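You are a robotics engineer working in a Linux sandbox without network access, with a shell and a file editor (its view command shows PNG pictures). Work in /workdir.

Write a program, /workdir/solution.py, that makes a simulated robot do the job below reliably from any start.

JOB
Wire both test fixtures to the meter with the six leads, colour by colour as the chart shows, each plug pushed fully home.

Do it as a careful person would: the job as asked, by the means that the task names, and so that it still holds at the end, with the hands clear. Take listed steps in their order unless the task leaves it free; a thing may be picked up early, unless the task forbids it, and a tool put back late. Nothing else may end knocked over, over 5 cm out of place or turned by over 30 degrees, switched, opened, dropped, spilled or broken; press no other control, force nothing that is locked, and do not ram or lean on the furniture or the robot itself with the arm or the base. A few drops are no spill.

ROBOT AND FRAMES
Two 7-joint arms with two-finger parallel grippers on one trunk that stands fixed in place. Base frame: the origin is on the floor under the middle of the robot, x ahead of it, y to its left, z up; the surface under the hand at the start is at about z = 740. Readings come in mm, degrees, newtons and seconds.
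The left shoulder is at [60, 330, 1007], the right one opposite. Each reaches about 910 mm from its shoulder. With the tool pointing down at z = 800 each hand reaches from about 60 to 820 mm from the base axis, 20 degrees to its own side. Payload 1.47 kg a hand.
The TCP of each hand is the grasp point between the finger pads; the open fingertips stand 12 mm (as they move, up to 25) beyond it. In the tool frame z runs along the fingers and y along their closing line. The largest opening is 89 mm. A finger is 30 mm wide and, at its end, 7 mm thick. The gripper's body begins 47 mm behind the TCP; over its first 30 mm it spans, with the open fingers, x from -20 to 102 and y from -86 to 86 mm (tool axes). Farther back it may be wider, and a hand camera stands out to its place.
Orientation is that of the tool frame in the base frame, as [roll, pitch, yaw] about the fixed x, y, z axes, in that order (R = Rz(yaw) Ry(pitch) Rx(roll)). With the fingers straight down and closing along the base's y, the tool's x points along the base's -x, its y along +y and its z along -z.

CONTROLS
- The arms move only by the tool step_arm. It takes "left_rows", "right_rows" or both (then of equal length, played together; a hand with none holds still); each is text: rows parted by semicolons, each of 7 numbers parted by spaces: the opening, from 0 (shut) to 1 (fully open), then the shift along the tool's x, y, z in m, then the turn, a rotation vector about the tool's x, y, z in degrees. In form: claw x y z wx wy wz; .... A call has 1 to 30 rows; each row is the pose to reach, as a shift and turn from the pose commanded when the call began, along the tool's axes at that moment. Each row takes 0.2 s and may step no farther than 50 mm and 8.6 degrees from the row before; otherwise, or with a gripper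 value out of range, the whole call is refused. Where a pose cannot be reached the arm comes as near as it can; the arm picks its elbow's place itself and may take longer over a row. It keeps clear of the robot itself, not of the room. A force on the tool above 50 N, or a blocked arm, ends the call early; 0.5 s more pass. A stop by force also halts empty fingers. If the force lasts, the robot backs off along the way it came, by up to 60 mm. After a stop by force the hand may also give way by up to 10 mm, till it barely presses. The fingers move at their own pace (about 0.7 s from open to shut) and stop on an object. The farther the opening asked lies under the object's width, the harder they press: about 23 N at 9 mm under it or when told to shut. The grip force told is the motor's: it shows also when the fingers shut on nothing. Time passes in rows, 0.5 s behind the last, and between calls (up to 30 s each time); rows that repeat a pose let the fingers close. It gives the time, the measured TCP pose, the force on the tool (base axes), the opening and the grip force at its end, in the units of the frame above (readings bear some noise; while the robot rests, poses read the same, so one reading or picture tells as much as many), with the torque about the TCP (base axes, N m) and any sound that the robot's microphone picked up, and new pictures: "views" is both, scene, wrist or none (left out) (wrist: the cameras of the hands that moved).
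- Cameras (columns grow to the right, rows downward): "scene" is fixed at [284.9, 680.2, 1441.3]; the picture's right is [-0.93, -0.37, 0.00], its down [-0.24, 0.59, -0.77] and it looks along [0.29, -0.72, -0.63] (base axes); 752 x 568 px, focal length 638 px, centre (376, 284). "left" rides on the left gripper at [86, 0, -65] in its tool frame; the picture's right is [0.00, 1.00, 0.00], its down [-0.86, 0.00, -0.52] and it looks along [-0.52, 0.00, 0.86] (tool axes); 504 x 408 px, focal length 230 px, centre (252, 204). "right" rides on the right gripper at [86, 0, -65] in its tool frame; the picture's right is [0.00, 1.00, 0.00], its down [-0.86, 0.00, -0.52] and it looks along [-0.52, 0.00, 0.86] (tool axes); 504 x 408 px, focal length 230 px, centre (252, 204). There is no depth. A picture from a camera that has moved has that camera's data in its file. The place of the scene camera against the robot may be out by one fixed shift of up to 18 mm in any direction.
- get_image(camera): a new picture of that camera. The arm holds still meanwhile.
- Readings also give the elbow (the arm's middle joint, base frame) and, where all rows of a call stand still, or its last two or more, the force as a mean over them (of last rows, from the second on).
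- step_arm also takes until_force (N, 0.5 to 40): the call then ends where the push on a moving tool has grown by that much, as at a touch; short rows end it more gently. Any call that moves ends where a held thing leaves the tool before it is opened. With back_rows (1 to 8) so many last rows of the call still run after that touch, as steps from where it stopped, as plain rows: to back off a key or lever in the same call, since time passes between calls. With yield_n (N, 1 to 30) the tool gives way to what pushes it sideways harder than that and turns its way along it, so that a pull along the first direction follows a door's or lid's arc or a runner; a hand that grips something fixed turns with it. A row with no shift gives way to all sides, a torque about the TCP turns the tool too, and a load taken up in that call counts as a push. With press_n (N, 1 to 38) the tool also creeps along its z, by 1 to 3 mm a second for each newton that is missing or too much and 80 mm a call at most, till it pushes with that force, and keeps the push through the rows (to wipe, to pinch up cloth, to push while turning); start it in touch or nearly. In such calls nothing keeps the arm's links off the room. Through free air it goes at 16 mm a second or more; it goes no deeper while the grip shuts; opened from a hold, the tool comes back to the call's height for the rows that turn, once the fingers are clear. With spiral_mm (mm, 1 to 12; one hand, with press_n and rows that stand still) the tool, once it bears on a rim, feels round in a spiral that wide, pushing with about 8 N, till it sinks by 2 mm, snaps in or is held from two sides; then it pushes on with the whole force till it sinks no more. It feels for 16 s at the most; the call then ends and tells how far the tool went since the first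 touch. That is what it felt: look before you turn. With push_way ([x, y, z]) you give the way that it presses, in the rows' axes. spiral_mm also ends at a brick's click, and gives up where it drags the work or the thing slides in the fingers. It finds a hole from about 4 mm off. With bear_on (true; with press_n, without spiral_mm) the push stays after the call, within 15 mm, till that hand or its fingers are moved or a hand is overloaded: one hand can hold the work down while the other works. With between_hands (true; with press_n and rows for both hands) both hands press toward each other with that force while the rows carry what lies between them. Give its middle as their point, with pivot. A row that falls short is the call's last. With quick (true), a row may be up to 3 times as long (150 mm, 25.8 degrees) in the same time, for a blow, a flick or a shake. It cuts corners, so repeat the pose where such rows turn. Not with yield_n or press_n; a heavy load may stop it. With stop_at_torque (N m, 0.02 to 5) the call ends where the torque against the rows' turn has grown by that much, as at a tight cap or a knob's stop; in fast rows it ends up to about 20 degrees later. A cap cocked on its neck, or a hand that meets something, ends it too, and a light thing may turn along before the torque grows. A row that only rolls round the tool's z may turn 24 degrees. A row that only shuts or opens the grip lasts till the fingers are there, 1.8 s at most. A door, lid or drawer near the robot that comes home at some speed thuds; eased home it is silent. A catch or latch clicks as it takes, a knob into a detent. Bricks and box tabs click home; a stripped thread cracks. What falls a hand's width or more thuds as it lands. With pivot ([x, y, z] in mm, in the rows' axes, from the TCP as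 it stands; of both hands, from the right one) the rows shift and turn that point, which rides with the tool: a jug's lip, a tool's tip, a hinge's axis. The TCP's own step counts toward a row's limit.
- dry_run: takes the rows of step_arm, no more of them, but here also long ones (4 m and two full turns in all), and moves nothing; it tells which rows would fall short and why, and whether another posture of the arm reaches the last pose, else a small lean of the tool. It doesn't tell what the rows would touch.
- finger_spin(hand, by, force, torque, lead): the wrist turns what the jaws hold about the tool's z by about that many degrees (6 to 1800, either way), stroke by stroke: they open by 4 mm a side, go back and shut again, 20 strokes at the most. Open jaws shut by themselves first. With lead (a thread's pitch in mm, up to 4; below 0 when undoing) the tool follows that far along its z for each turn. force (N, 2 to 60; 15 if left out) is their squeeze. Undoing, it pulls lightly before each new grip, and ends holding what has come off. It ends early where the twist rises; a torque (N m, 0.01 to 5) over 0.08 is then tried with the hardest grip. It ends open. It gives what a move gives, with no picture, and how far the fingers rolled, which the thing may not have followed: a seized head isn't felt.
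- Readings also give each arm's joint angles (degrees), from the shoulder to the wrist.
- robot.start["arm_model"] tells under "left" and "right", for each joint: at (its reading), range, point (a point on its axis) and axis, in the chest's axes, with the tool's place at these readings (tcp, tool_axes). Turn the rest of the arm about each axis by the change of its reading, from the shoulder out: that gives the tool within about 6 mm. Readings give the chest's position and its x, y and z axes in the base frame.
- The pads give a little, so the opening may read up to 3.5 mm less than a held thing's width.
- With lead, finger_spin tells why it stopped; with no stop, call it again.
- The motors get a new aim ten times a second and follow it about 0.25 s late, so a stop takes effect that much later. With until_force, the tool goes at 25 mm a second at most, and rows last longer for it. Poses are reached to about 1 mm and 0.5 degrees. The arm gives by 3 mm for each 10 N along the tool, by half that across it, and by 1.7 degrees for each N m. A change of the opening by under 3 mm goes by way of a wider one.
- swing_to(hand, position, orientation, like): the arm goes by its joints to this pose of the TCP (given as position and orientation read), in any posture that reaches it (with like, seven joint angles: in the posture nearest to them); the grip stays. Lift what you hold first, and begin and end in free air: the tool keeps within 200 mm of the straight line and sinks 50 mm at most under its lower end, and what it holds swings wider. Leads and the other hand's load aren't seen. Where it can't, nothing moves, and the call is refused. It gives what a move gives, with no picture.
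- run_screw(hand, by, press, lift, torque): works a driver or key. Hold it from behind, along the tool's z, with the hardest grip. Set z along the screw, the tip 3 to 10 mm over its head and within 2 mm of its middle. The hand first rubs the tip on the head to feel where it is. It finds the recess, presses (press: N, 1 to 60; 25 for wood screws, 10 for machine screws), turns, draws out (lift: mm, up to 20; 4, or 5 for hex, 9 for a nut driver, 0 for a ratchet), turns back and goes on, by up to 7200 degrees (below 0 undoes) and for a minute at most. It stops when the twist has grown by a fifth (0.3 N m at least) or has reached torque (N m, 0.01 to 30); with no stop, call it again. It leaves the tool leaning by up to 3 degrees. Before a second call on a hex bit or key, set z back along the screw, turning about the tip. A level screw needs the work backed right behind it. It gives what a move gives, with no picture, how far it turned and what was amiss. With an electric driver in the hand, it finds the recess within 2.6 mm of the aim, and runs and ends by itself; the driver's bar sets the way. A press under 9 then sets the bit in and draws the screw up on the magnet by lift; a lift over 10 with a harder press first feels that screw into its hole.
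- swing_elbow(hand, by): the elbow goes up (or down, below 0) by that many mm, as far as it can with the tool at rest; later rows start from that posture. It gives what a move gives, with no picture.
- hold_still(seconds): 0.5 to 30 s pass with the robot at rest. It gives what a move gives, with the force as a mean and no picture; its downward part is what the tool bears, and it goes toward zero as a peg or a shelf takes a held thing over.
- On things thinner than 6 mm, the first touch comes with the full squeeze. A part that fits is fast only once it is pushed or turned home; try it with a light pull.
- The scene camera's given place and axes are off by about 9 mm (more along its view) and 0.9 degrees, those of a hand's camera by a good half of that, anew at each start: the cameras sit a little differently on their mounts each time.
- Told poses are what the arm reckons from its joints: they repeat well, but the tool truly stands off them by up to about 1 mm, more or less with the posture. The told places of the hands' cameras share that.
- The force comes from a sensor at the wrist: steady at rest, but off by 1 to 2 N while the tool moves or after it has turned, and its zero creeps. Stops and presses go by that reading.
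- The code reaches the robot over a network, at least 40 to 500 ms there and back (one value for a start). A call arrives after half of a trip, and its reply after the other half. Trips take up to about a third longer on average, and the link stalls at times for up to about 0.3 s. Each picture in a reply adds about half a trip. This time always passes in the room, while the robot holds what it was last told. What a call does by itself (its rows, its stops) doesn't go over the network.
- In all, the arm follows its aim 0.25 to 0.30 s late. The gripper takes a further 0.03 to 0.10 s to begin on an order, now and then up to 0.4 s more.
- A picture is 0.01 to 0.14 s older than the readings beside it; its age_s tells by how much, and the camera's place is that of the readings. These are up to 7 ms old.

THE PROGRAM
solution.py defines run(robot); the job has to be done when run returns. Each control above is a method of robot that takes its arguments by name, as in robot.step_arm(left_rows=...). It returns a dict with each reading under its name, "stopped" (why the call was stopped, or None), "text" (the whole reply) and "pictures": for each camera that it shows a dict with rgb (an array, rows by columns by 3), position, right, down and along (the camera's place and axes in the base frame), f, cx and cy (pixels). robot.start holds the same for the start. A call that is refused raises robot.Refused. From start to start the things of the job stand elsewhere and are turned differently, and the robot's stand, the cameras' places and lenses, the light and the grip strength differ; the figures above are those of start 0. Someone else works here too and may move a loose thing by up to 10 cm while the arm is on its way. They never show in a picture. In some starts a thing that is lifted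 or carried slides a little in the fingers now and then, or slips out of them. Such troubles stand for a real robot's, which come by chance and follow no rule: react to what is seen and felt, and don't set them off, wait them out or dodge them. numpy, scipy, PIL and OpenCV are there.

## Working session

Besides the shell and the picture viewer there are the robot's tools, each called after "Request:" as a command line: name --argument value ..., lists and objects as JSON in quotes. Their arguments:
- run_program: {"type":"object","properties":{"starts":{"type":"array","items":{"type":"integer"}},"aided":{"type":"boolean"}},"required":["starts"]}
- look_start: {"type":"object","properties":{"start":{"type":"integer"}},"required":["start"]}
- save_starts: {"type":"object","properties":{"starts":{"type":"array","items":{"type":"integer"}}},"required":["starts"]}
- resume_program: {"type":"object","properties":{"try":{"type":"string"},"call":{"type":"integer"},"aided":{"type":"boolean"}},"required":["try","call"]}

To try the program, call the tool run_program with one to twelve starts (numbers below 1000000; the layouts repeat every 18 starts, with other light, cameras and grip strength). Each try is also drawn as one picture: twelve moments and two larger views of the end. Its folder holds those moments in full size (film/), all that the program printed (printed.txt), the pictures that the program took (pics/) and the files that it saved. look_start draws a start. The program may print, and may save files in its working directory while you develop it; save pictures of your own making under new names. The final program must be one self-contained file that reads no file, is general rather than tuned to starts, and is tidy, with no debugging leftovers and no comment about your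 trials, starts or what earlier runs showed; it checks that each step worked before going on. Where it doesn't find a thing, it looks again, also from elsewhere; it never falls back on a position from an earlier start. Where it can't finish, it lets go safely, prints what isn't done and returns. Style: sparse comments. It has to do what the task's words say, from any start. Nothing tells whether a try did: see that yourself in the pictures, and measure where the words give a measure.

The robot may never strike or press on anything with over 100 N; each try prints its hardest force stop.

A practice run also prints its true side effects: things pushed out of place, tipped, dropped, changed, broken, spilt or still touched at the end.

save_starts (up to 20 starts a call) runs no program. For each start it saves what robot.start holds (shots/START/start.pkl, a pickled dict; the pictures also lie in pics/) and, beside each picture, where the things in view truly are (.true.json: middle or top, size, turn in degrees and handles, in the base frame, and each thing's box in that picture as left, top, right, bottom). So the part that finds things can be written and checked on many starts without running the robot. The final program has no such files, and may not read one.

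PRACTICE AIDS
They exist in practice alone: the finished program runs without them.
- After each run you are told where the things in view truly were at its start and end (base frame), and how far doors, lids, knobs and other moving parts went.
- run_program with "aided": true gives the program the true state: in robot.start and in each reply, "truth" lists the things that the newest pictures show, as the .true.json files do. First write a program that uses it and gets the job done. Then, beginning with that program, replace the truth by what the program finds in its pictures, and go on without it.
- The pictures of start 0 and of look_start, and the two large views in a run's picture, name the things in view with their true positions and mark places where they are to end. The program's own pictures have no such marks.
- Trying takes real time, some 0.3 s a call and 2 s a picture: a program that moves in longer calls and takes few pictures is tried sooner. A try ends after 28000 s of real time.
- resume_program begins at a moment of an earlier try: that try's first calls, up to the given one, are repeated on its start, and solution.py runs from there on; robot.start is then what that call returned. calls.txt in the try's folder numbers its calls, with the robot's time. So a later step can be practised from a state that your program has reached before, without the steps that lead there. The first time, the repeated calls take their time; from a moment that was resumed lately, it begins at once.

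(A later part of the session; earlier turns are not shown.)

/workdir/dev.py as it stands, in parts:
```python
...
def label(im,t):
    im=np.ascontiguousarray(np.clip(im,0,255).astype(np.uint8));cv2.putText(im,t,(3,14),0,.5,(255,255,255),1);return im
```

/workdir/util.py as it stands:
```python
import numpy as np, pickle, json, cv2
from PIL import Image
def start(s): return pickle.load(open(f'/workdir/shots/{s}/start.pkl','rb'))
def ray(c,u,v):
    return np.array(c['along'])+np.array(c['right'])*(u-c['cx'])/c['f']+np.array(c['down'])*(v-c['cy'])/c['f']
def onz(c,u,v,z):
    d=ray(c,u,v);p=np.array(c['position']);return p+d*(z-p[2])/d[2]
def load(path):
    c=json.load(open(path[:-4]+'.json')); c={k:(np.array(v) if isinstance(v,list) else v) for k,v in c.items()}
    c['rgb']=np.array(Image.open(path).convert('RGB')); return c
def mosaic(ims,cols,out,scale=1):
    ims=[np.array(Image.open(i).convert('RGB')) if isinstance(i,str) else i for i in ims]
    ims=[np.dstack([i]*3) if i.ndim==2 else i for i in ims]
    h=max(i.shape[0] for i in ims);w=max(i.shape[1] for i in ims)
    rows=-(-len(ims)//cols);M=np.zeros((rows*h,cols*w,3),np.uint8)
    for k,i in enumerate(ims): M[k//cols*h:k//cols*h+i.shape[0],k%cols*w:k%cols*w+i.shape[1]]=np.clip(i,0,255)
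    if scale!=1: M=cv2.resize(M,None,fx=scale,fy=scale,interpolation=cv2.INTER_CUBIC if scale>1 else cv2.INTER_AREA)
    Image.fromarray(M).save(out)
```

```bash
cd /workdir && cat src/e_hand.py src/f_bench.py
```

```text
# ---------------------------------------------------------------- arms

WRIST_TO_TCP = 247.0
FINGERS_DOWN = np.diag([-1.0, 1.0, -1.0])


def tool_axes(yaw, tilt, lean=0.0):
    """Fingers down and the camera looking along yaw; tilt swings the fingertips forward, lean to the left."""
    return Rotation.from_euler("ZXY", [yaw, lean, -tilt], degrees=True).as_matrix() @ FINGERS_DOWN


@dataclass
class Pose:
    """nip is the point between the ends of the fingers."""
    nip: np.ndarray
    yaw: float
    tilt: float
    lean: float = 0.0

    @property
    def angles(self):
        return np.array([self.yaw, self.tilt, self.lean])

    def axes(self):
        return tool_axes(*self.angles)

    @property
    def tcp(self):
        return self.nip - FINGER_REACH * self.axes[:, 2]

    def shifted(self, shift):
        return Pose(self.nip + shift, *self.angles)

    def at_height(self, z):
        return Pose(at_height(self.nip, z), *self.angles)

    def toward(self, other, share):
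        return Pose(self.nip + share * (other.nip - self.nip), *(self.angles + share * (other.angles - self.angles)))


def camera_pose(position, yaw, tilt):
    return Pose(position + tool_axes(yaw, tilt) @ [-86.0, 0.0, 65.0 + FINGER_REACH], yaw, tilt)


class Hand:
    """One arm, with its own camera's measure of the cases and the table."""

    def __init__(self, robot, side):
        self.robot, self.side = robot, side
        self.sign = 1 if side == "left" else -1
        self.shoulder = np.add(robot.start["chest position"], robot.start["arm_model"][side]["point"][0])
        self.mount = np.zeros(6)
        self.boxes = {}
        self.table = ROUGH_TABLE_Z
        self.felt_table = 2.0
        self.sounds = ""
        self.unreached = []
        self.read(robot.start)
        self.opening = self.width

    def read(self, reply):
        self.tcp = np.array(reply[self.side + "_position"], float)
        self.axes = Rotation.from_euler("xyz", reply[self.side + "_orientation"], degrees=True).as_matrix()
        self.force = np.array(reply.get(self.side + "_mean force", reply[self.side + "_ft_force"]), float)
        self.width = reply[self.side + "_width"]
        self.joints = reply[self.side + "_joint angles"]
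        self.stopped = reply["stopped"]
        self.sounds += " ".join(re.findall(r"heard: (.*)", reply["text"]))

    def own_yaw(self, yaw):
        """The same direction, reached by turning the way that this wrist has room."""
        return wrap(yaw - 60 * self.sign) + 60 * self.sign

    @property
    def pose(self):
        yaw, lean, pitch = Rotation.from_matrix(self.axes @ FINGERS_DOWN).as_euler("ZXY", degrees=True)
        return Pose(self.tcp + FINGER_REACH * self.axes[:, 2], self.own_yaw(yaw), -pitch, lean)

    def rows(self, poses):
        rows = []
        for pose in poses:
            shift = (pose.tcp - self.tcp) @ self.axes / 1000
            turn = Rotation.from_matrix(self.axes.T @ pose.axes).as_rotvec(degrees=True)
            rows.append(" ".join(f"{v:.5f}" for v in (min(self.opening / FULL_OPEN, 1.0), *shift, *turn)))
        return {self.side + "_rows": ";".join(rows)}

    def can_take(self, pose):
        """Whether the pose lies within the arm's stretch and the wrist's twist."""
        wrist = pose.tcp - WRIST_TO_TCP * pose.axes[:, 2] - self.shoulder
        return 200 < np.linalg.norm(wrist) < 700 and -33 < self.sign * (pose.yaw - yaw_of(wrist)) < 220

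    def fell_short_near(self, pose):
        return any(np.linalg.norm((pose.nip - other.nip) / [30, 30, 120]) < 1 and abs(pose.yaw - other.yaw) < 10
                   for other in self.unreached)

    def within_reach(self, pose):
        for _ in range(30):
            if not self.can_take(pose):
                pose = pose.toward(Pose(at_height(self.shoulder + [400, 0, 0], pose.nip[2]), 0.0, pose.tilt), 0.04)
        return pose

    def route(self, goals, step):
        poses, last = [], self.pose
        for goal in goals:
            turn = np.linalg.norm(goal.angles - last.angles)
            count = int(max(np.linalg.norm(goal.nip - last.nip) / step, turn / 7.5)) + 1
            poses += [last.toward(goal, (k + 1) / count) for k in range(count)]
            last = goal
        return poses

    def send(self, goals, step, settle, **options):
        poses = self.route(goals, step) + [goals[-1]] * settle
        for first in range(0, len(poses), 30):
            self.read(self.robot.step_arm(**self.rows(poses[first:first + 30]), **options))
            MOVED(self, poses[first:first + 30][-1], options)  # DEBUG
            if self.stopped:
                break

    def move(self, *goals, opening=None, step=40.0, settle=0):
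        """Goes through the goals on straight lines."""
        if opening is not None:
            self.opening = opening
        for remaining in (goals, goals[-1:]):
            self.send(remaining, step, settle)
            if self.stopped:
                raise Setback(self.stopped)
            if self.is_at(goals[-1]):
                return
            if np.linalg.norm(self.force) > 10:
                break
        self.unreached.append(goals[-1])
        raise Setback("the arm fell short")

    def is_at(self, pose):
        return np.linalg.norm(self.pose.nip - pose.nip) < 6 and abs(wrap(self.pose.yaw - pose.yaw)) < 4

    @property
    def elbow_is_out(self):
        return 28 < self.joints[1] < 85 and 30 < self.joints[2] < 135 and self.joints[6] < 0

    def swing(self, pose):
        """Goes to a pose in free air with the elbow outward, so that no joint is near its stop."""
        like = [-65 - self.sign * yaw_of(pose.nip - self.shoulder), 55, 95, 110, -45, 95, -130]
        angles = Rotation.from_matrix(pose.axes).as_euler("xyz", degrees=True)
        LOG("    swing", self.side, self.joints)  # DEBUG
        self.read(self.robot.swing_to(hand=self.side, position=pose.tcp.tolist(), orientation=angles.tolist(), like=like))
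        LOG("       to", self.joints, self.stopped)  # DEBUG

    def feel(self, *goals, force, step=3.0):
        """Goes slowly till it meets that force; tells whether it did."""
        self.send(goals, step, 0, until_force=force)
        return bool(self.stopped)

    def draw(self, *goals, force, step):
        """Like feel, but goes on after a passing jerk; tells whether it got to the end."""
        poses = self.route(goals, step)
        for attempt in range(6):
            before = self.pose.nip
            if not self.feel(*poses, force=force, step=step):
                return True
            LOG("    !jerk after %.0f" % np.linalg.norm(self.pose.nip - before), self.force)  # DEBUG
            if attempt and np.linalg.norm(self.pose.nip - before) < 12:
                break
            poses = poses[np.argmin([np.linalg.norm(pose.nip - self.pose.nip) for pose in poses]):]
        return False

    def set_opening(self, opening):
        self.opening = opening
        row = f"{min(opening / FULL_OPEN, 1.0):.4f} 0 0 0 0 0 0"
        self.read(self.robot.step_arm(**{self.side + "_rows": row}))
        if self.stopped: LOG("    !grip stop", self.stopped)  # DEBUG

    @property
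    def jammed(self):
        return self.opening - self.width > 0.8 * FULL_OPEN

    @property
    def holds_plug(self):
        return self.opening == 0 and 11.0 < self.width < 14.4

    def look(self):
        picture = self.robot.get_image(camera=self.side)["pictures"][self.side]
        return View(picture, self.mount, self.tcp, self.axes, self.width)


# ---------------------------------------------------------------- the bench and the order of work

NIP_BEHIND_SHOULDER = 18.5
GRIP_TILTS = (6, 10, 14, 18)
# The hand's bulk in the tool frame: all of it when open, and the fingers when about to grip.
OPEN_HAND, FINGERS = (np.array([(x, y, z) for z, half, back in levels for x in np.linspace(-18, back, 4)
                                for y in np.linspace(-half, half, 7)])
                      for levels in (((24, 50, 15), (-10, 60, 15), (-47, 78, 102)), ((24, 18, 15), (-10, 30, 15))))


@dataclass(eq=False)
class Socket:
    side: str
    box: str
    index: int
    colour: str
    filled: bool = False
    home: bool = False

    def __str__(self):
        place = f"meter {self.side}" if self.box == "meter" else f"fixture {self.side}{self.index + 1}"
        return f"{self.colour} plug at {place}"


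@dataclass
class Hold:
    """A grip on a lead, turned by skew against it; stretch is the lead's line from there to the plug."""
    hand: Hand
    pose: Pose
    skew: float
    stretch: np.ndarray = None

    @property
    def on_cable(self):
        return self.stretch is not None and self.length > BARREL

    @property
    def opening(self):
        return OPENING - 6 * self.on_cable + abs(self.skew) / 2

    @property
    def along(self):
        return self.pose.yaw - self.skew

    @property
    def length(self):
        return (len(self.stretch) - 1) * TRACE_STEP

    @property
    def stiff(self):
        return self.length < 80


def grip_pose(hand, plug, tilt, skew=0.0, lean=0.0):
    below = (BARREL_R - FINGER_HALF * np.sin(np.radians(tilt))) * heading(plug.yaw + 90, lean - 90)
    return Pose(plug.at(-NIP_BEHIND_SHOULDER) + below, hand.own_yaw(plug.yaw + skew), tilt, lean)


def room_for(room, plug):
    return room.around(plug.at(-NIP_BEHIND_SHOULDER), plug.yaw, NIP_BEHIND_SHOULDER + PIN)


class Bench:
    """The cases, their sockets, and what the hands can do among them."""

    def __init__(self, hands):
        self.hands = hands
        self.boxes = {}
        self.sockets = []
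        for first, side in ((0, "A"), (3, "B")):
            self.sockets += [Socket(side, side, k, colour) for k, colour in enumerate(FIXTURE_COLOURS[side])]
            self.sockets += [Socket(side, "meter", first + k, colour) for k, colour in enumerate(METER_COLOURS)]

    def pair(self, side, colour):
        return [s for s in self.sockets if (s.side, s.colour) == (side, colour)]

    def open_colours(self, side):
        """The colours that remain to be wired on this side, and can be."""
        empty = {colour: [s for s in self.pair(side, colour) if not s.filled] for colour in COLOURS}
        return [colour for colour, sockets in empty.items() if sockets and all(map(self.within_reach, sockets))]

    def box(self, name, hand):
        """A case as the given hand measures it."""
        box = hand.boxes.get(name, self.boxes[name])
        return Box(name, at_height(box.centre, hand.table + SOCKET_HEIGHT), box.yaw)

    def follow_box(self, name, hand, view):
        """Takes note if a case has slid."""
        old = self.box(name, hand)
        new = find_again(view, old)
        LOG("    %sbox" % ("!" * int(flat_distance(new.centre, old.centre) > 1)), name, new.centre - old.centre, "%.1f" % (new.yaw - old.yaw))  # DEBUG
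        change = np.abs(new.sockets() - old.sockets()).max()
        if change > 4:
            self.boxes[name] = new
            for other in self.hands.values():
                other.boxes.pop(name, None)
        elif change > 1.2:
            hand.boxes[name] = new

    def seat(self, socket, hand=None):
        """A plug that is home in this socket."""
        box = self.box(socket.box, hand or self.hands[socket.side])
        return Plug(socket.colour, box.sockets()[socket.index], box.yaw)

    def lean(self, socket):
        """The lean that keeps the hand off the meter at a fixture's socket close beside it."""
        if socket.box == "meter":
            return 0.0
        near = self.boxes["meter"].distance(self.seat(socket).at(-np.arange(10, 90, 5))).min()
        return -self.hands[socket.side].sign * np.interp(near, [55, 85], [18, 0])

    def seat_pose(self, hand, socket, tilt):
        return grip_pose(hand, self.seat(socket, hand), tilt, lean=self.lean(socket))

    def within_reach(self, socket):
        return any(hand.can_take(self.seat_pose(hand, socket, tilt))
                   for hand in self.hands.values() if not hand.jammed for tilt in GRIP_TILTS)

    def seated(self):
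        return [self.seat(socket) for socket in self.sockets if socket.filled]

    def plan(self, hand, reach):
        solids = [box.corners(4) for box in self.boxes.values()]
        solids += [solid for plug in self.seated() for solid in plug.solids(2.5)[1:3]]
        return Plan(hand.look(), hand.table + BARREL_R, solids, reach)

    def clearance(self, points):
        return min([float(np.min(box.distance(points))) for box in self.boxes.values()], default=0.0)

    def before_cases(self, point):
        meter = self.boxes["meter"]
        offset = meter.centre - point
        return 0 < offset @ heading(meter.yaw) < 300 and abs(offset @ heading(meter.yaw + 90)) < 450

    def admits(self, hand, pose):
        """Whether the hand can stand on the table in this pose, clear of the cases and of plugs that are home."""
        if hand.jammed or not hand.can_take(pose) or hand.fell_short_near(pose):
            return False
        whole, fingers = (pose.tcp + hull @ pose.axes.T for hull in (OPEN_HAND, FINGERS))
        return self.clearance(whole) > 3 and all(
            gap(fingers, plug.at(np.linspace(0, -BARREL - TAIL, 6))) > BARREL_R + 2 for plug in self.seated())

    def way(self, plug, socket, hands=None):
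        """The hold for taking the plug straight to the socket, or None."""
        options = [(hand, tilt, skew) for hand in hands or self.hands.values() for tilt in GRIP_TILTS
                   if hand.can_take(self.seat_pose(hand, socket, tilt)) for skew in (0, -12, 12, -24, 24)]
        for hand, tilt, skew in sorted(options, key=lambda o: 9 * (o[0] is not self.hands[socket.side]) + o[1] + abs(o[2])):
            pose = grip_pose(hand, plug, tilt, skew)
            if self.admits(hand, pose):
                return Hold(hand, pose, skew)
        return None

    def entry(self, hold, room, side_cost):
        """The nearest place where the fingers can come down freely, to sweep from there to the hold; or None."""
        pose, steps = hold.pose, lattice((heading(0), -66, 54, 3), (heading(90), -36, 36, 3))
        steps = steps[np.argsort(np.abs(steps) @ [1, side_cost, 0])]
        shifts = Rotation.from_euler("z", hold.along, degrees=True).apply(steps)
        gaps = room.around(pose.nip + shifts, pose.yaw, opening=hold.opening)
        free = shifts[gaps > np.minimum(np.linalg.norm(shifts, axis=1) / 6, 2)]
        return next((entry for entry in map(pose.shifted, free) if self.admits(hold.hand, entry)), None)

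    def holds(self, plug, cable):
        """The ways to take hold of a lead, from its plug backward."""
        line = spaced([plug.at(-NIP_BEHIND_SHOULDER + 2 * TRACE_STEP), *cable])
        for hand, k in itertools.product(self.hands.values(), (2, 3, *range(11, len(line) - 2))):
            middle, along = line[k - 2:k + 3].mean(axis=0), yaw_of(line[k - 2] - line[k + 2])
            for skew, turn, tilt in itertools.product((0, -24, 24), (0, 180), (1, 6, 14)):
                pose = Pose(at_height(middle, hand.table + FINGER_HALF * np.sin(np.radians(tilt))),
                            hand.own_yaw(along + turn + skew), tilt)
                if self.admits(hand, pose):
                    yield Hold(hand, pose, skew, line[k:1:-1])
                    break

    def pulls(self, plug, hold):
        """Where a hold can be taken, the nearest first, and how the plug should lie then."""
        shifts = np.array([length * heading(yaw) for length in range(50, 240, 15) for yaw in range(0, 360, 10)])
        if hold.stiff:
            for spot in plug.middle + shifts:
                turn = np.clip(wrap(yaw_of(spot - plug.at(-CABLE / 2)) - plug.yaw), -60, 60)
                nip = spot + Rotation.from_euler("z", turn, degrees=True).apply(hold.pose.nip - plug.middle)
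                yield Pose(nip, hold.pose.yaw + turn, hold.pose.tilt), Plug.around(plug.colour, spot, plug.yaw + turn)
        else:
            joints = np.linspace(0, len(hold.stretch) - 1, round(hold.length / 50) + 1).astype(int)
            *_, leaders, ends = trail(hold.stretch[joints], shifts[:, :2])
            for shift, leader, end in zip(shifts, leaders, ends):
                yield hold.pose.shifted(shift), Plug.around(plug.colour, at_height(end, plug.middle[2]), yaw_of(end - leader))

    def best_pull(self, room, plug, socket, hold, bound):
        """The cost, if below the bound, and the goal of the pull that leaves the plug freest and easiest to take."""
        anchors = [self.seat(s).at(-BARREL) for s in self.pair(socket.side, socket.colour) if s.filled]
        best = None
        for goal, moved in self.pulls(plug, hold):
            pull = flat_distance(goal.nip, hold.pose.nip)
            cost = (pull + 2 * max((moved.middle - plug.middle) @ heading(plug.yaw), 0)) / 60
            if (cost > bound or flat_distance(moved.middle, plug.middle) < 45 or self.clearance(moved.middle) < 50
                    or any(flat_distance(goal.nip, anchor) > CABLE - 20 - hold.length for anchor in anchors)):
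                continue
            crossings = room.around(np.linspace(hold.pose.nip, goal.nip, 12)[3:], goal.yaw, opening=0) < 0
            cost += (np.interp(room_for(room, moved), [-1, 3, 14], [6, 2, 0]) + (moved.yaw / 45) ** 2
                     + np.maximum.accumulate(crossings).mean() * pull / 20)
            if cost < bound and self.before_cases(goal.nip) and self.admits(hold.hand, goal):
                ways = [self.way(Plug.around(plug.colour, moved.middle, moved.yaw + spring), socket) for spring in (-10, 10)]
                cost += sum(abs(way.skew) / 24 if way else 3 for way in ways)
                if cost < bound:
                    bound, best = cost, goal
        return bound, best


@dataclass(eq=False)
class Stage:
    """How a lead lies, and the moves open to it: (plug, socket, next stage, cost)."""
    line: np.ndarray
    moves: list


def crowding(plug, line):
    near = gap(plug.spine[:5:2], line)
    return 0.7 * ramp(near, 26, 17) + 0.3 * ramp(near, 50, 20)


def first_stage(bench, side, plan, plugs):
    """The ways to finish one lead, from its loose plugs."""
    sockets = bench.pair(side, plugs[0].colour)
    empty = [s for s in sockets if not s.filled]
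    ends = plugs + [bench.seat(s) for s in sockets if s.filled]
    halves = [course(plan, end) for end in ends]

    def effort(plug, socket):
        way = bench.way(plug, socket)
        return abs(plug.yaw) / 300 + (0.15 * (way.hand is not bench.hands[side]) + abs(way.skew) / 50 if way else 1.3)

    done = Stage(lie(*map(bench.seat, sockets), False)[0], [])
    moves = []
    for (k, plug), socket in itertools.product(enumerate(plugs), empty):
        cost, after = effort(plug, socket) + sum(crowding(plug, h) for h in halves if h is not halves[k]), done
        if len(plugs) == 2:
            mate, last = plugs[1 - k], empty[1 - empty.index(socket)]
            seat = bench.seat(socket)
            line, turned_mate = lie(seat, mate, True)
            crossed = (plug.middle - mate.middle) @ (seat.shoulder - bench.seat(last).shoulder) < 0
            cost += 1.3 * crossed + ramp(flat_distance(seat.middle, mate.middle), 260, 380)
            later = (effort(turned_mate, last) + 2 * (not bench.way(mate, last))
                     + crowding(turned_mate, line[:len(line) // 2]))
            after = Stage(line, [(turned_mate, last, done, later)])
        moves.append((plug, socket, after, cost))
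    return Stage(np.concatenate(halves), moves)


def best_move(stages, penalty):
    """The first move of the order in which the fewest plugs get covered by leads before their turn."""
    def options(state):
        for k, stage in enumerate(state):
            others = state[:k] + state[k + 1:]
            for plug, socket, after, cost in stage.moves:
                cost += sum(crowding(plug, other.line) + 0.04 * (len(other.moves) == 1) for other in others)
                yield cost + rest(state[:k] + (after,) + state[k + 1:]), plug, socket

    @functools.lru_cache(maxsize=None)
    def rest(state):
        return min((option[0] for option in options(state)), default=0.0)

    LOG("  plan", " ".join("%s%.0f>%s%d:%.2f" % (p.colour[0], p.middle[1], s.box[0], s.index, c) for c, p, s in sorted(options(tuple(stages)), key=lambda o: o[0])[:4]))  # DEBUG
    return min(options(tuple(stages)), key=lambda option: option[0] + penalty(option[1]))[1:]
```

```bash
cd /workdir && cat src/c_plug.py src/d_cable.py src/z_debug.py; cat build.sh d2.sh ed.py; ls runs | tail -30
```

```text
# ---------------------------------------------------------------- plugs and cables

COLOURS = ("red", "yellow", "black")
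PLUG_SCORE = 0.4
NEARBY = lattice((heading(0), -1, 1, 0.25), (heading(90), -1, 1, 0.25))
MAT_RGB = np.array([112.0, 152.0, 182.0], np.float32)
UNMIX = np.linalg.inv(np.array([MAT_RGB, [152, 34, 38], [170, 153, 26]])).astype(np.float32)


@dataclass
class Plug:
    """shoulder is where the pin leaves the barrel; yaw and pitch are those of the pin."""
    colour: str
    shoulder: np.ndarray
    yaw: float
    pitch: float = 0.0
    score: float = 0.0

    @staticmethod
    def around(colour, middle, yaw, pitch=0.0):
        return Plug(colour, middle + BARREL / 2 * heading(yaw, pitch), wrap(yaw), pitch)

    def at(self, along):
        return self.shoulder + np.multiply.outer(along, heading(self.yaw, self.pitch))

    @property
    def middle(self):
        return self.at(-BARREL / 2)

    @property
    def spine(self):
        return self.at(np.linspace(0, -BARREL, 6))

    def place(self, points):
        frame = np.array([heading(self.yaw, self.pitch), heading(self.yaw + 90), heading(self.yaw, self.pitch + 90)])
        return self.shoulder + points @ frame

    def solids(self, margin=0.0):
        return [self.place(turned([(x, r + margin) for x, r in part])) for part in PLUG_PARTS]


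PLUG_PARTS = ([(0, PIN_R), (PIN - 5, PIN_R), (PIN - 1, 1.4), (PIN, 0.6)],
              [(0, BARREL_R - 0.6), (-0.6, BARREL_R), (0.6 - BARREL, BARREL_R), (-BARREL, BARREL_R - 0.6)],
              [(-BARREL, TAIL_R), (-BARREL - TAIL, END_R)],
              [(-BARREL - TAIL + 1, END_R), (-BARREL - TAIL - 15, END_R + 3)])


def best_first(plugs):
    return sorted(plugs, key=lambda plug: -plug.score)


def turned(profile):
    turn = np.linspace(0, 2 * np.pi, 32, endpoint=False)
    return np.concatenate([np.c_[np.full(32, x), r * np.cos(turn), r * np.sin(turn)] for x, r in profile])


def outline(view, plug, front=PIN):
    """The plug's silhouette up to front: points in its own frame, outward picture normals, and which are the pin's."""
    solids = [turned(part) for part in PLUG_PARTS]
    pixels = [view.project(plug.place(s)).astype(np.float32) for s in solids]
    rims = [cv2.convexHull(p, returnPoints=False)[:, 0] for p in pixels]
    spacing = 1.2 * view.f / max((plug.middle - view.position) @ view.axes[:, 2], 20)
    points, normals, pin = [], [], []
    for k in range(3):
        rim = np.append(rims[k], rims[k][0])
        sides = np.diff(pixels[k][rim], axis=0)
        lengths = np.linalg.norm(sides, axis=1) + 1e-6
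        run = np.r_[0, np.cumsum(lengths)]
        for s in np.arange(0, run[-1], spacing):
            i = min(np.searchsorted(run, s, "right") - 1, len(sides) - 1)
            share = (s - run[i]) / lengths[i]
            pixel = tuple(map(float, pixels[k][rim[i]] + share * sides[i]))
            if all(cv2.pointPolygonTest(pixels[j][rims[j]], pixel, True) < -0.3 * spacing for j in range(4) if j != k):
                points.append(solids[k][rim[i]] * (1 - share) + solids[k][rim[i + 1]] * share)
                normals.append(np.array([sides[i, 1], -sides[i, 0]]) / lengths[i])
                pin.append(k == 0)
    keep = np.array(points)[:, 0] <= front
    return np.array(points)[keep], np.array(normals)[keep], np.array(pin)[keep]


def balanced(view):
    """The picture with the blue mat brought to its usual colour."""
    pixels = view.rgb[::4, ::4].reshape(-1, 3)
    blueness = (pixels[:, 2] - pixels[:, 0]) / (pixels.sum(axis=1) + 60)
    mat = pixels[blueness >= 0.6 * np.percentile(blueness, 90) - 1e-6]
    return view.rgb * (MAT_RGB / np.maximum(np.percentile(mat, 65, axis=0), 1)).astype(np.float32)


def ground(image):
    return cv2.morphologyEx(cv2.GaussianBlur(image, (0, 0), 2), cv2.MORPH_CLOSE, np.ones((29, 29), np.uint8))


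def dips(image, bottom, least):
    """How far each cell has sunk from its surroundings toward the bottom value, as a share."""
    level = ground(image)
    return (level - image) / np.maximum(level - bottom, least)


def ridges(tint):
    disc = cv2.getStructuringElement(cv2.MORPH_ELLIPSE, (13, 13))
    return ramp(cv2.morphologyEx(np.maximum(tint, 0).astype(np.float32), cv2.MORPH_TOPHAT, disc), 0.3, 1.0)


def unmixed(rgb, close):
    """Soft masks of each lead colour's bodies, of its thin lines, and of the mat."""
    parts, grey = rgb @ UNMIX, UNMIX.sum(axis=0)
    total = parts.sum(axis=2)
    blue, red, yellow = np.moveaxis(parts - (parts / grey).min(axis=2, keepdims=True) * grey, 2, 0)
    mat = ground(blue)
    light = np.clip(mat, 0.6, 1.2)
    dark, dull = dips(np.minimum(total, light), 0.28, 0.2), dips(np.minimum(blue + red + yellow, light), 0.1, 0.4)
    black = np.maximum(dark, (dark + 2 * dull) / 3) * ramp(rgb[..., 0], 135, 110)
    no_shadow = np.maximum(ramp(blue / (total + 0.02), 0.88, 0.66), ramp(black, 0.85, 1.0)) if close else 1.0
    masks = ramp(red / light, 0.25, 0.6), ramp(yellow / light, 0.2, 0.5), ramp(black, 0.5, 0.75) * no_shadow
    lines = ridges(red / light / 0.33), ridges(yellow / light / 0.28), ridges(black / 0.55) * ramp(black, 0.3, 0.55)
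    return masks, lines, ramp(mat, 0.25, 0.45)


class Plan:
    """A picture redrawn from above, 1 mm to the cell, with soft masks of each colour's bodies and thin lines."""

    def __init__(self, view, z, solids, reach):
        self.view, self.z = view, z
        self.origin = np.round(view.position[:2]) - reach
        self.cells = np.dstack(np.meshgrid(*[np.arange(2.0 * reach)] * 2)) + self.origin
        pixels = view.project(np.insert(self.cells, 2, z, axis=2))
        self.seen = 1 - read_pixels(view.cover(solids + view.fingers(3.0)), pixels, 1.0)
        self.rgb = cv2.GaussianBlur(read_pixels(balanced(view), pixels, 0.0), (0, 0), 0.6)
        masks, lines, self.on_mat = unmixed(self.rgb, view.position[2] - z < 200)
        self.masks, self.lines = ({colour: (image * self.seen).astype(np.float32) for colour, image in zip(COLOURS, images)}
                                  for images in (masks, lines))
        self.solid = np.minimum(sum(self.masks.values()), 1)
        self.any = np.maximum.reduce([self.solid, *self.lines.values()])

    def read(self, image, points):
        return read_pixels(image, points[..., :2] - self.origin, 0.0)

    def shadow(self, pixels):
        return self.view.meet(pixels, self.z)

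    def match(self, middle, yaw, reach):
        """Of each colour, the plug near this spot and with this yaw that explains the masks best."""
        view, plug, shifts = self.view, Plug.around("black", middle, yaw), reach * NEARBY
        points, normals, pin = outline(view, plug)
        scale = view.f / ((middle - view.position) @ view.axes[:, 2])
        edge, out = view.project(plug.place(points[~pin])), normals[~pin] * scale
        barrel = points[~pin, 0] > -BARREL
        behind, before = (view.project(plug.at(np.linspace(start, start + 20, 8))) for start in (-BARREL - TAIL - 22, PIN))
        body, halo, behind, before = (self.shadow(pixels) + shifts[:, None] for pixels in (
            np.concatenate([edge - 1.6 * out, (edge - 4.5 * out)[barrel]]), edge + 1.8 * out, behind, before))

        def mean(image, places):
            return self.read(image, places).mean(axis=1)

        shape = mean(self.solid, body) - 0.25 * mean(self.solid, halo) - 0.6
        for colour in COLOURS:
            mask, line = self.masks[colour], self.lines[colour]
            scores = shape + 0.4 * mean(mask, body) - 0.55 * mean(mask, halo) + 0.2 * (mean(line, behind) - mean(line, before))
            trust = 0.7 + 0.3 * self.read(self.on_mat, middle[None])[0]
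            yield Plug(colour, plug.shoulder + shifts[scores.argmax()], plug.yaw, 0.0, float(scores.max() * trust))

    def plugs(self, near=None):
        """The loose plugs, the best match first."""
        body = cv2.GaussianBlur(self.solid, (0, 0), 5)
        rows, columns = np.nonzero((body > 0.6) & (body == ndimage.maximum_filter(body, 11)))
        order = np.argsort(-(body + self.on_mat)[rows, columns])
        spots = [at_height(self.origin + (columns[k], rows[k]), self.z) for k in order]
        found = []
        for spot in [s for s in spots if near is None or flat_distance(s, near) < 40][:20]:
            rough = best_first(plug for yaw in range(0, 360, 15) for plug in self.match(spot, yaw, 7))[:4]
            found += [plug for p in rough if p.score > 0.2 for d in (-5, 0, 5) for plug in self.match(p.middle, p.yaw + d, 3)]
        kept = []
        for plug in best_first(p for p in found if p.score > PLUG_SCORE):
            rivals = [k for k in kept if gap(plug.spine, k.spine) < 7]
            if all(k.colour != plug.colour and k.score < plug.score + 0.12 for k in rivals):
                kept.append(plug)
        return kept


def edge_images(view, colour):
    """Two pictures that brighten outward across the edge of the barrel and of the pin."""
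    rgb = cv2.GaussianBlur(balanced(view), (0, 0), 0.7) + 8
    pin = np.log(rgb[..., 2] / rgb[..., 0])
    if colour == "black":
        return np.log(np.maximum(0.5 * (rgb[..., 1] + rgb[..., 2] - rgb[..., 0]), 4)) * 0.7, pin
    other = rgb[..., 2] if colour == "yellow" else rgb[..., 1]
    return (other - rgb[..., 0]) / 130, pin


def seek_outline(view, plug, shifts, front=PIN):
    """The plug after the shift that puts its outline best on the picture's edges."""
    points, normals, pin = outline(view, plug, front)
    pixels = view.project(plug.place(points) + shifts[:, None])
    body, metal = (read_pixels(image, pixels + 1.5 * normals) - read_pixels(image, pixels - 1.5 * normals)
                   for image in edge_images(view, plug.colour))
    scores = np.tanh(np.nan_to_num(np.where(pin, 2 * metal, body))).mean(axis=1) - 0.001 * np.linalg.norm(shifts, axis=1)
    return Plug(plug.colour, plug.shoulder + shifts[scores.argmax()], plug.yaw, plug.pitch, float(scores.max()))


def colour_of(view, plug):
    patch = plug.place(lattice((heading(0), 2 - BARREL, -4, 2), (heading(90), -4, 4, 1)))
    _, red, yellow = np.median(view.sample(balanced(view), patch, 0.0), axis=0) @ UNMIX
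    return "black" if abs(red - yellow) < 0.11 else "red" if red > yellow else "yellow"


def stands_out(view, seat):
    """How far a plug stands out from its seat; None if it isn't in the socket."""
    ahead = heading(seat.yaw)
    seen = seek_outline(view, seat, lattice((ahead, -20, 3, 0.5), (heading(seat.yaw + 90), -1.5, 1.5, 0.5)), -BARREL / 2)
    out = (seat.shoulder - seen.shoulder) @ ahead
    LOG("      stands %s score %.2f out %.1f" % (seat.colour, seen.score, out))  # DEBUG
    return out if seen.score > 0.15 and out < 15 and colour_of(view, seen) == seen.colour else None


def fit_outline(view, plug, axes, spreads, search, front=PIN):
    """Moves the plug along the given axes (x, y, z, yaw, pitch) till its outline lies on the picture's edges.

    The score of the result is the share of the barrel's outline that was found."""
    images = edge_images(view, plug.colour)
    axes, spreads = np.asarray(axes, float), np.asarray(spreads, float)
    scale = view.f / ((plug.middle - view.position) @ view.axes[:, 2])

    def moved(x):
        d = x @ axes
        return Plug.around(plug.colour, plug.middle + d[:3], plug.yaw + d[3], plug.pitch + d[4])

    x = np.zeros(len(axes))
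    for span in (search, search * 0.7, 1.5, 1.0):
        points, normals, pin = outline(view, moved(x), front)
        pixels = view.project(moved(x).place(points))
        steps = np.arange(-span * scale - 2, span * scale + 2, 0.1)
        lines = pixels[:, None] + steps[None, :, None] * normals[:, None]
        profiles = np.where(pin[:, None], read_pixels(images[1], lines), read_pixels(images[0], lines))
        slopes = np.nan_to_num(ndimage.gaussian_filter1d(profiles, 6, axis=1, order=1, mode="nearest")) * 10
        peaks = (slopes * np.exp(-0.5 * (steps / (span * scale)) ** 2)).argmax(axis=1)
        for _ in range(6):
            around = np.clip(peaks[:, None] + [0, -1, 1], 0, len(steps) - 1)
            peaks = around[np.arange(len(peaks)), np.take_along_axis(slopes, around, 1).argmax(axis=1)]
        weights = ramp(slopes[np.arange(len(peaks)), peaks], 0.02, 0.1) * np.where(pin, 0.6, 1.0)
        edges = pixels + steps[peaks, None] * normals

        def misses(x):
            return ((view.project(moved(x).place(points)) - edges) * normals).sum(axis=1)

        for _ in range(2):
            trust = weights / np.sqrt(1 + (misses(x) / (0.5 * span * scale)) ** 2)
            x = least_squares(lambda x: np.r_[misses(x) * trust / 0.7, x / spreads], x, max_nfev=8).x
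    result = moved(x)
    result.score = float(np.mean(((np.abs(misses(x)) < max(1.0, 0.6 * scale)) & (weights > 0.2))[~pin]))
    return result


TRACE_STEP = 5.0
TRACE_TURNS = np.array([0.0, -4, 4, -9, 9, -16, 16, -26, 26])


def cable_start(plan, plug):
    """Where the cable leaves the plug in the plan, and its direction there."""
    tail, behind = plan.shadow(plan.view.project(plug.at(-BARREL - TAIL - np.array([0.0, 10.0]))))
    return tail[:2], yaw_of(behind - tail)


def follow(plan, plug, length):
    """Beam search along a plug's cable. Yields after each step the paths, their directions and mean support."""
    support = np.maximum(cv2.GaussianBlur(plan.lines[plug.colour], (0, 0), 0.8), 0.45 * (plan.any + 1 - plan.seen))
    start, yaw = cable_start(plan, plug)
    paths, yaws, totals = start[None, None], np.array([yaw]), np.zeros(1)
    for count in range(1, int(length / TRACE_STEP) + 1):
        parents = np.repeat(np.arange(len(yaws)), len(TRACE_TURNS))
        turns = np.tile(TRACE_TURNS, len(yaws))
        yaws = yaws[parents] + turns
        points = paths[parents, -1] + TRACE_STEP * np.c_[np.cos(np.radians(yaws)), np.sin(np.radians(yaws))]
        totals = totals[parents] + plan.read(support, points) - (turns / 30) ** 2
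        order = np.argsort(-totals)
        cells = np.round(np.c_[points / 3, yaws % 360 / 12]) @ [1e6, 1e2, 1]
        keep = order[np.sort(np.unique(cells[order], return_index=True)[1])[:700]]
        paths = np.concatenate([paths[parents[keep]], points[keep, None]], axis=1)
        yaws, totals = yaws[keep], totals[keep]
        yield paths, yaws, totals / count


def trace(plan, plug, length):
    """The likeliest course of the first stretch of a plug's cable, and its support."""
    *_, (paths, _, supports) = follow(plan, plug, length)
    return paths[0], float(supports[0])


def links(plan, seated, others):
    """For each of the other plugs, the support for a whole cable that runs there from the seated one."""
    ends = [cable_start(plan, other) for other in others]
    length = CABLE + (cable_start(plan, seated)[0] - seated.at(-BARREL - TAIL)[:2]) @ heading(seated.yaw)[:2]
    best = np.zeros(len(others))
    for paths, yaws, supports in follow(plan, seated, length + 50):
        misfit = abs((paths.shape[1] - 1) * TRACE_STEP - length)
        for k, (point, yaw) in enumerate(ends):
            there = (np.linalg.norm(paths[:, -1] - point, axis=1) < 5) & (np.abs(wrap(yaws - yaw - 180)) < 40)
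            if misfit < 80 and there.any():
                best[k] = max(best[k], supports[there].max() - 0.3 * (misfit / 70) ** 2)
    return best


def far_end(plan, seated):
    """Where the other plug of a lead should lie, going by its cable."""
    path, _ = trace(plan, seated, CABLE + BARREL / 2)
    return Plug.around(seated.colour, at_height(path[-1], plan.z), yaw_of(path[-1] - path[-7]))


def course(plan, plug):
    """A plug and its half of the lead, as a line."""
    return spaced([plug.at(PIN), plug.at(-BARREL), *trace(plan, plug, CABLE / 2)[0]])


class Room:
    """Tells how far a place is from everything but the given plug and the start of its cable."""

    def __init__(self, plan, plug, seated, length):
        self.plan = plan
        self.cable = trace(plan, plug, 1.7 * length)[0][:int(length / TRACE_STEP)]
        own, pin = np.zeros((2, *plan.seen.shape), np.uint8)
        for image, solid in zip((pin, own, own), plug.solids(3.0)):
            corners = plan.shadow(plan.view.project(solid))[:, :2] - plan.origin
            cv2.fillConvexPoly(image, cv2.convexHull(np.round(corners).astype(np.int32)), 1)
        cv2.polylines(own, [np.round(self.cable - plan.origin).astype(np.int32)], False, 1, 9)
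        shade = cv2.dilate(own, np.ones((7, 7), np.uint8))
        foreign = [plan.lines[c] for c in ("red", "yellow") if c != plug.colour] + [plan.solid - plan.masks[plug.colour]]
        taken = (np.maximum.reduce([plan.any * (1 - shade), plan.solid * (1 - own), *foreign]) > 0.6) * (1 - pin)
        _, labels, stats, _ = cv2.connectedComponentsWithStats(taken)
        taken[stats[labels, cv2.CC_STAT_AREA] < 30] = 0

        # Near a plug that is home a cable may hang in the air, and is then drawn out of its place.
        heights = [ramp(np.linalg.norm(plan.cells - other.at(-BARREL - TAIL)[:2], axis=2), 140, 10) for other in seated]
        if heights:
            hanging = np.dstack([plan.cells, plan.z + np.max(heights, axis=0) * (SOCKET_HEIGHT - BARREL_R)])
            taken |= plan.read(taken, plan.shadow(plan.view.project(hanging).reshape(-1, 2)).reshape(hanging.shape))
        taken[plan.seen < 0.5] = 1
        self.distance = cv2.distanceTransform(1 - taken, cv2.DIST_L2, 3)

    def around(self, points, yaw, ahead=FINGER_HALF, opening=OPENING):
        """The gap beside open fingers at each point; below zero, something lies under or between them."""
        half = opening / 2 + FINGER_THICK
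        prints = lattice((heading(yaw), -FINGER_HALF, ahead, 3), (heading(yaw + 90), -half, half, half / 5))
        return self.plan.read(self.distance, points[..., None, :] + prints).min(axis=-1) - 1


def lie(seated, other, loose):
    """The U that a lead forms from a seated plug to its other plug, and the latter, turned if it is loose."""
    back, left = -heading(seated.yaw), heading(seated.yaw + 90)
    knee = seated.at(-BARREL - TAIL - 25)
    end = other.middle if loose else other.at(-BARREL - TAIL - 25)
    apart = (end - knee) @ left
    bend = knee + np.outer((0.42 if loose else 0.5) * apart + np.copysign(22, apart) * np.array([-1, 1]), left)
    depths = np.linspace(max((end - knee) @ back, 0), 260, 20)
    lengths = [44 + flat_distance(knee, bend[0] + d * back) + flat_distance(end, bend[1] + d * back) for d in depths]
    bend = bend + np.interp(CABLE if loose else CABLE - 50, lengths, depths) * back
    if loose:
        other = Plug.around(other.colour, end, yaw_of(end - bend[1]))
    return spaced([seated.shoulder, knee, *bend, end, other.at(PIN)]), other


def trail(chain, shifts):
    """Where the points of a chain end up when its first one is drawn by each of the shifts."""
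    lengths = np.linalg.norm(np.diff(chain, axis=0), axis=1)
    points = np.repeat(chain[:, None], len(shifts), axis=1)
    for _ in range(20):
        points[0] += shifts / 20
        for k, length in enumerate(lengths):
            span = points[k] - points[k + 1]
            points[k + 1] += span * (1 - length / np.maximum(np.linalg.norm(span, axis=1, keepdims=True), length))
    return points


def spaced(corners):
    """Evenly spaced points along a line, seen from above."""
    corners = np.array([corner[:2] for corner in corners])
    run = np.r_[0, np.cumsum(np.linalg.norm(np.diff(corners, axis=0), axis=1))]
    steps = np.arange(0, run[-1], TRACE_STEP)
    return np.c_[np.interp(steps, run, corners[:, 0]), np.interp(steps, run, corners[:, 1])]


import pickle, time
np.set_printoptions(precision=1, suppress=True, linewidth=200)
LIMIT = 900
DBG = {"truth": None, "calls": 0, "clock": 0, "n": 0, "t0": time.time()}


class Spy:
    def __init__(self, robot):
        self._r = robot
        self.start, self.Refused = robot.start, robot.Refused
        DBG["truth"] = robot.start.get("truth")

    def __getattr__(self, name):
        def call(**kw):
            r = getattr(self._r, name)(**kw)
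            DBG["calls"] += 1
            DBG["clock"] = r.get("clock", DBG["clock"])
            if r.get("truth"): DBG["truth"] = r["truth"]
            if name == "step_arm":
                DBG["last"] = r
                heard = re.findall(r"heard: (.*)", r["text"])
                if heard and heard != ["snap"]: LOG("    !heard", heard)
            return r
        return call


def LOG(*a):
    with open("log.txt", "a") as f:
        print("[%d %.0f]" % (DBG["calls"], DBG["clock"]), " ".join(str(x) for x in a).replace("array", ""), file=f)


def MOVED(hand, goal, options):
    err = np.linalg.norm(hand.pose.nip - goal.nip)
    with open("joints.txt", "a") as f:
        print(DBG["calls"], "%.0f" % DBG["clock"], hand.side[0], *np.round([*hand.pose.nip, hand.pose.yaw, hand.pose.tilt]).astype(int), "|", *np.round(DBG["last"][hand.side + "_joint angles"]).astype(int), "| %.0f" % err, file=f)
    if DBG["calls"] > LIMIT: raise SystemError("limit")
    if (hand.stopped and "as much as was asked" not in hand.stopped) or (not options and (err > 3 or abs(hand.pose.yaw - goal.yaw) > 2)) or np.linalg.norm(hand.force) > 12:
        LOG("    !move", hand.side, goal.nip, "%.0f %.0f" % (goal.yaw, goal.tilt), "err %.1f %.1f" % (err, hand.pose.yaw - goal.yaw), hand.force, hand.stopped, DBG["last"][hand.side + "_joint angles"])


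def KEEP(tag, view, hand, plug=None, extra=None):
    DBG["n"] += 1
    d = dict(rgb=cv2.imencode(".png", view.rgb.astype(np.uint8))[1], f=view.f, cx=view.centre[0] + .5, cy=view.centre[1] + .5, position=view.told_position,
             right=view.told_axes[:, 0], down=view.told_axes[:, 1], along=view.told_axes[:, 2], mount=hand.mount, tcp=view.tcp, tool=view.tool,
             width=view.width, side=hand.side, table=hand.table, boxes={n: (b.centre, b.yaw) for n, b in {**DBG['job'].bench.boxes, **hand.boxes}.items()},
             plug=plug and (plug.colour, plug.shoulder, plug.yaw, plug.pitch), truth=DBG["truth"], extra=extra)
    pickle.dump(d, open("v%03d_%s.pkl" % (DBG["calls"], tag), "wb"))


def CHECK(tag, plug):
    c = plug.at(-9.5)
    T = [t for t in DBG["truth"] or [] if t["name"] == plug.colour + " plug" and np.linalg.norm(t["centre"] - c) < 25]
    s = ""
    if T:
        t = T[0]
        s = "| est-true %s yaw %.1f truetilt %s" % (c - t["centre"], (plug.yaw - t["yaw"]) % 180 - 90, t.get("tilt"))
    LOG("    %s %s yaw %.1f pitch %.1f score %.2f %s" % (tag, c, plug.yaw, plug.pitch, plug.score, s))
#!/bin/sh
# ./build.sh -> debug build;  ./build.sh final -> clean build
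cd /workdir
if [ "$1" = final ]; then cat src/[a-y]_*.py | grep -v '# DEBUG$' > solution.py; else cat src/*.py > solution.py; fi
python3 -c "import solution" && wc -l solution.py
#!/bin/sh
python3 dig.py "$1" x | cut -c1-140 | grep -v '^$' | grep -v '!move.*err [34]\.' | sed -E 's/ 74[0-9]\.[0-9 ]\]/]/; s/ plug at//; s/ behind//; s/the fingers //' | tr '\n' ' ' | sed -E 's/\[[0-9]+ [0-9]+\] ([^=])/\1/g; s/ +/ /g; s/(\[[0-9]+) [0-9]+\] ==/\n\1]/g; s/#####/\n#/g' | cut -c1-${2:-330}; echo
def sub(f,a,b):
    s=open(f).read(); assert s.count(a)==1,(f,a,s.count(a)); open(f,'w').write(s.replace(a,b))
def between(f,a,b,new):
    s=open(f).read(); i=s.index(a); j=s.index(b,i); open(f,'w').write(s[:i]+new+s[j:])
a,b,c,d,h,f,g,z=['src/'+n+'.py' for n in 'a_head b_rig c_plug d_cable e_hand f_bench g_job z_debug'.split()]
016_start40
016_start46
016_start48
016_start51
016_start52
017_start40
018_start40
019_start40
020_start40
021_start1001
021_start38
021_start39
021_start40
021_start41
021_start47
022_start38
022_start48
022_start52
023_start42
023_start43
023_start44
023_start45
023_start49
023_start50
023_start53
023_start54
023_start57
023_start58
023_start59
023_start64
```

```bash
cd /workdir && head -30 runs/023_start64/log.txt | cut -c1-260; cat runs/023_start64/printed.txt | head; head -30 runs/023_start64/calls.txt | cut -c1-200; head -20 runs/023_start64/joints.txt; cat show.py dev.py
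```

```text
[1 2]     swing right [55.2, -49.6, -44.6, 128.0, -32.4, 91.6, -128.3]
[2 6]        to [-116.0, 56.5, 132.9, 127.0, -38.1, 96.9, -122.2] None
[3 8]     swing left [48.2, 5.2, -16.2, 108.2, 1.5, 66.9, -148.5]
[4 9]     swing left [48.2, 5.2, -16.1, 108.0, 1.6, 67.0, -148.5]
[5 12]        to [-38.8, 47.0, 96.1, 104.4, -46.9, 84.8, -114.2] None
[7 14] panel 0.93
[9 18] panel 0.39
[9 18]   fit [6, 2, 4, 1] [-0.3 -0.8  1.5  0.  -0.3  0. ] [([612.2, -34.2, 782.6,   5. ]), ([614.1, 242. , 782.6,   1.1])] 0.06
[17 28]   fit [6, 2, 4, 2, 6, 1, 6, 2, 0, 2, 2, 2] [-0.1 -1.4  0.2  0.2 -0.2  0.1] [([610.5, -34. , 781.5,   4.9]), ([612.7, 242.4, 781.5,   1.5])] 0.16
[21 34] panel 0.93
[23 39] panel 0.67
[23 39]   fit [6, 3, 5, 3] [ 0.2  0.3  0.9 -0.  -0.7 -0.2] [([604. , -36.8, 781.8,   4.6]), ([ 610.2, -295.6,  781.8,   -2.6])] 0.04
[31 48]   fit [6, 3, 5, 3, 4, 1, 6, 3, 1, 3, 2, 3] [-0.6  2.2  7.3 -0.3 -0.5 -0.3] [([610.3, -36.3, 781.9,   4.8]), ([ 617. , -294.8,  781.9,   -2.4])] 0.12
[33 50]   seen r(564,-277,25|0.98) r(532,-223,35|0.97)
[33 50]   seen y(528,-100,-10|0.97) y(542,-38,-10|0.95) y(433,44,-5|0.90)
[33 50]   seen b(548,-366,-5|1.00) b(563,-424,0|0.94) b(533,-3,-5|0.92) b(540,60,-5|0.86)
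[33 50]   plan y-38>m5:0.86 r-277>B2:0.86 r-223>m3:1.54 y-100>m5:1.84
[33 50] == yellow plug at meter B [541.8 -38.  746.5] -10.0
[35 56]     hover [547.3 -39.4 746.5] yaw -12.6 pitch 0.0 score 1.00 
[35 56]     right tilt 6 skew 0 room 7.2 entry [0. 0.]
[38 62]     touch at 1.4
[40 64]     width 12.8
[42 65]     grip [547.1 -39.2 768.4] yaw -12.8 pitch 0.0 score 0.93 
[45 75]     carried [ 577.7 -147.9  781.7] yaw 5.0 pitch 0.0 score 0.00 
[45 75]     slide 0.4 0.1 width 12.8
[45 75]       hole score 0.99
[47 79]     probe [11.7  0.9 -0.1] [-2.8  0.  -0.1] tilt 6 [-0.6  0.   0. ] lean 0
[48 81]     push [-19.   -1.6  -2.4] [-1.2  1.2 -0.8] snap
[49 81]       stands yellow score 0.27 out 0.5
[49 81]     pushed out 0.5000000000000063
Looking for the meter and fixture A again: it found no way there; nothing moved
Checking side A: the pin is not in the hole
Traceback (most recent call last):
  File "solution.py", line 1634, in run
    Job(robot).run()
    ~~~~~~~~~~~~~~^^
1 2.0 s step_arm
2 6.4 s swing_to
3 8.2 s step_arm
4 9.3 s step_arm
5 12.3 s swing_to
6 14.1 s step_arm
7 14.2 s get_image
8 18.5 s step_arm
9 18.6 s get_image
10 21.5 s step_arm
11 21.6 s get_image
12 23.6 s step_arm
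13 23.7 s get_image
14 25.7 s step_arm
15 25.8 s get_image
16 27.7 s step_arm
17 27.8 s get_image
18 30.5 s step_arm
19 32.5 s step_arm
20 34.3 s step_arm
21 34.4 s get_image
22 38.8 s step_arm
23 38.9 s get_image
24 41.7 s step_arm
25 41.8 s get_image
26 43.9 s step_arm
27 44.0 s get_image
28 45.8 s step_arm
29 45.9 s get_image
30 47.8 s step_arm
1 2 r 380 -400 1030 -30 0 | 55 -50 -45 128 -32 92 -128 | 0
3 8 l 480 61 960 0 0 | 48 5 -16 108 2 67 -148 | 1
4 9 l 480 60 961 0 0 | 48 5 -16 108 2 67 -148 | 1
6 14 l 399 190 927 0 30 | -91 64 130 159 -75 72 -100 | 1
8 18 l 474 186 872 4 32 | -80 52 108 150 -90 61 -90 | 0
10 22 l 537 63 848 -21 25 | -48 57 88 127 -87 56 -117 | 1
12 24 l 553 24 848 14 6 | -24 57 79 99 -64 76 -96 | 0
14 26 l 551 204 849 31 25 | -56 43 88 128 -78 66 -76 | 1
16 28 l 559 240 848 1 6 | -63 57 89 118 -65 70 -126 | 1
18 30 l 381 399 1032 30 0 | -109 62 132 126 -42 102 -117 | 2
19 32 r 440 -154 960 0 0 | -76 33 113 123 -31 74 -130 | 0
20 34 r 399 -164 928 0 30 | -102 46 139 157 -64 55 -101 | 1
22 39 r 489 -229 872 4 32 | -100 36 111 152 -84 34 -109 | 1
24 42 r 544 -145 848 29 25 | -64 41 84 134 -72 33 -140 | 0
26 44 r 554 -103 848 -6 6 | -35 40 72 110 -49 60 -116 | 1
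28 46 r 548 -255 847 -33 25 | -62 15 77 134 -58 39 -88 | 1
30 48 r 555 -293 847 -2 6 | -70 37 81 123 -48 54 -140 | 0
32 50 r 455 -240 960 0 -8 | -80 34 107 118 -29 82 -142 | 1
34 56 r 538 -37 796 -10 6 | -16 40 57 108 -48 53 -106 | 1
36 58 r 539 -38 794 -13 6 | -15 40 56 108 -48 53 -104 | 0
from dev import *
# show.py run:from-to[,..] pattern[,pattern] [cols] [scale]   (pictures turned upright)
ims=[]
for spec in sys.argv[1].split(','):
    run,rng=(spec.split(':')+['0-9999'])[:2];a,b=map(int,rng.split('-'))
    fs=sorted(f for p in sys.argv[2].split(',') for f in glob.glob(f'runs/{run}/v*_{p}*.pkl') if a<=int(os.path.basename(f)[1:].split('_')[0])<=b)
    ims+=[label(v.rgb[::-1,::-1][50:360,92:-92]*1.2,run.split('start')[1]+':'+v.name) for v in map(kept,fs)]
mosaic(ims,int(sys.argv[3]) if len(sys.argv)>3 else 5,'tmp/a.png',float(sys.argv[4]) if len(sys.argv)>4 else 1)
import glob,time,sys,os
from util import *
for f in sorted(glob.glob('/workdir/src/[a-g]_*.py')): exec(compile(open(f).read(),f,'exec'))
LOG=print
np.set_printoptions(precision=1,suppress=True,linewidth=200)
CAM=np.array([[0,1,0],[-.857,0,-.515],[-.515,0,.857]]).T
def mkview(path,mount=np.zeros(6),width=89):
    c=load(path);R=np.array([c['right'],c['down'],c['along']]).T@CAM.T
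    return View(c,mount,c['position']-R@[86,0,-65],R,width)
def draw(view,plugs,k=2):
    im=cv2.resize(view.rgb,None,fx=k,fy=k,interpolation=cv2.INTER_CUBIC).clip(0,255).astype(np.uint8)
    for p in plugs:
        for u in (view.project(p.place(outline(view,p)[0]))+.5)*k-.5: cv2.circle(im,tuple(map(int,u.round())),0 if k<3 else 1,(0,255,0),-1)
        cv2.putText(im,'%s%.2f'%(p.colour[0],p.score),tuple(map(int,view.project(p.at(35))*k)),0,.45,(255,255,255),1)
    return im
def kept(path):
    d=pickle.load(open(path,'rb'));d['rgb']=cv2.imdecode(d['rgb'],1)
    v=View(d,d['mount'],d['tcp'],d['tool'],d['width']);v.d=d
    v.plug=Plug(*d['plug']) if d['plug'] else None
    v.boxes={n:Box(n,*b) for n,b in d['boxes'].items()};v.name=os.path.basename(path)[1:-4]
    return v
def label(im,t):
    im=np.ascontiguousarray(np.clip(im,0,255).astype(np.uint8));cv2.putText(im,t,(3,14),0,.5,(255,255,255),1);return im
```

```bash
cd /workdir && cat > t20.py <<'E'
from dev import *
fs=sorted(glob.glob('runs/023_start64/v017_survey*.pkl'))
mosaic([label(v.rgb,v.name) for v in map(kept,fs)],3,'tmp/a.png',1)
E
python3 t20.py; grep -h "panel" runs/02[13]*/log.txt runs/016*/log.txt | awk '{print $NF}' | sort -n | tr '\n' ' '
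```

```text
0.36 0.39 0.39 0.43 0.48 0.49 0.54 0.54 0.54 0.55 0.55 0.56 0.56 0.57 0.58 0.58 0.58 0.58 0.58 0.59 0.59 0.59 0.59 0.59 0.60 0.60 0.60 0.60 0.60 0.60 0.61 0.61 0.62 0.62 0.62 0.62 0.63 0.63 0.63 0.64 0.64 0.64 0.64 0.64 0.65 0.65 0.65 0.66 0.67 0.67 0.67 0.67 0.68 0.68 0.69 0.69 0.69 0.70 0.72 0.73 0.73 0.75 0.75 0.79 0.79 0.79 0.80 0.82 0.83 0.84 0.84 0.85 0.85 0.85 0.85 0.86 0.87 0.87 0.87 0.87 0.88 0.88 0.88 0.88 0.89 0.89 0.89 0.89 0.89 0.89 0.89 0.90 0.90 0.90 0.90 0.90 0.91 0.91 0.91 0.91 0.91 0.91 0.91 0.91 0.92 0.92 0.92 0.92 0.92 0.92 0.92 0.92 0.93 0.93 0.93 0.94 0.95 0.96 
```

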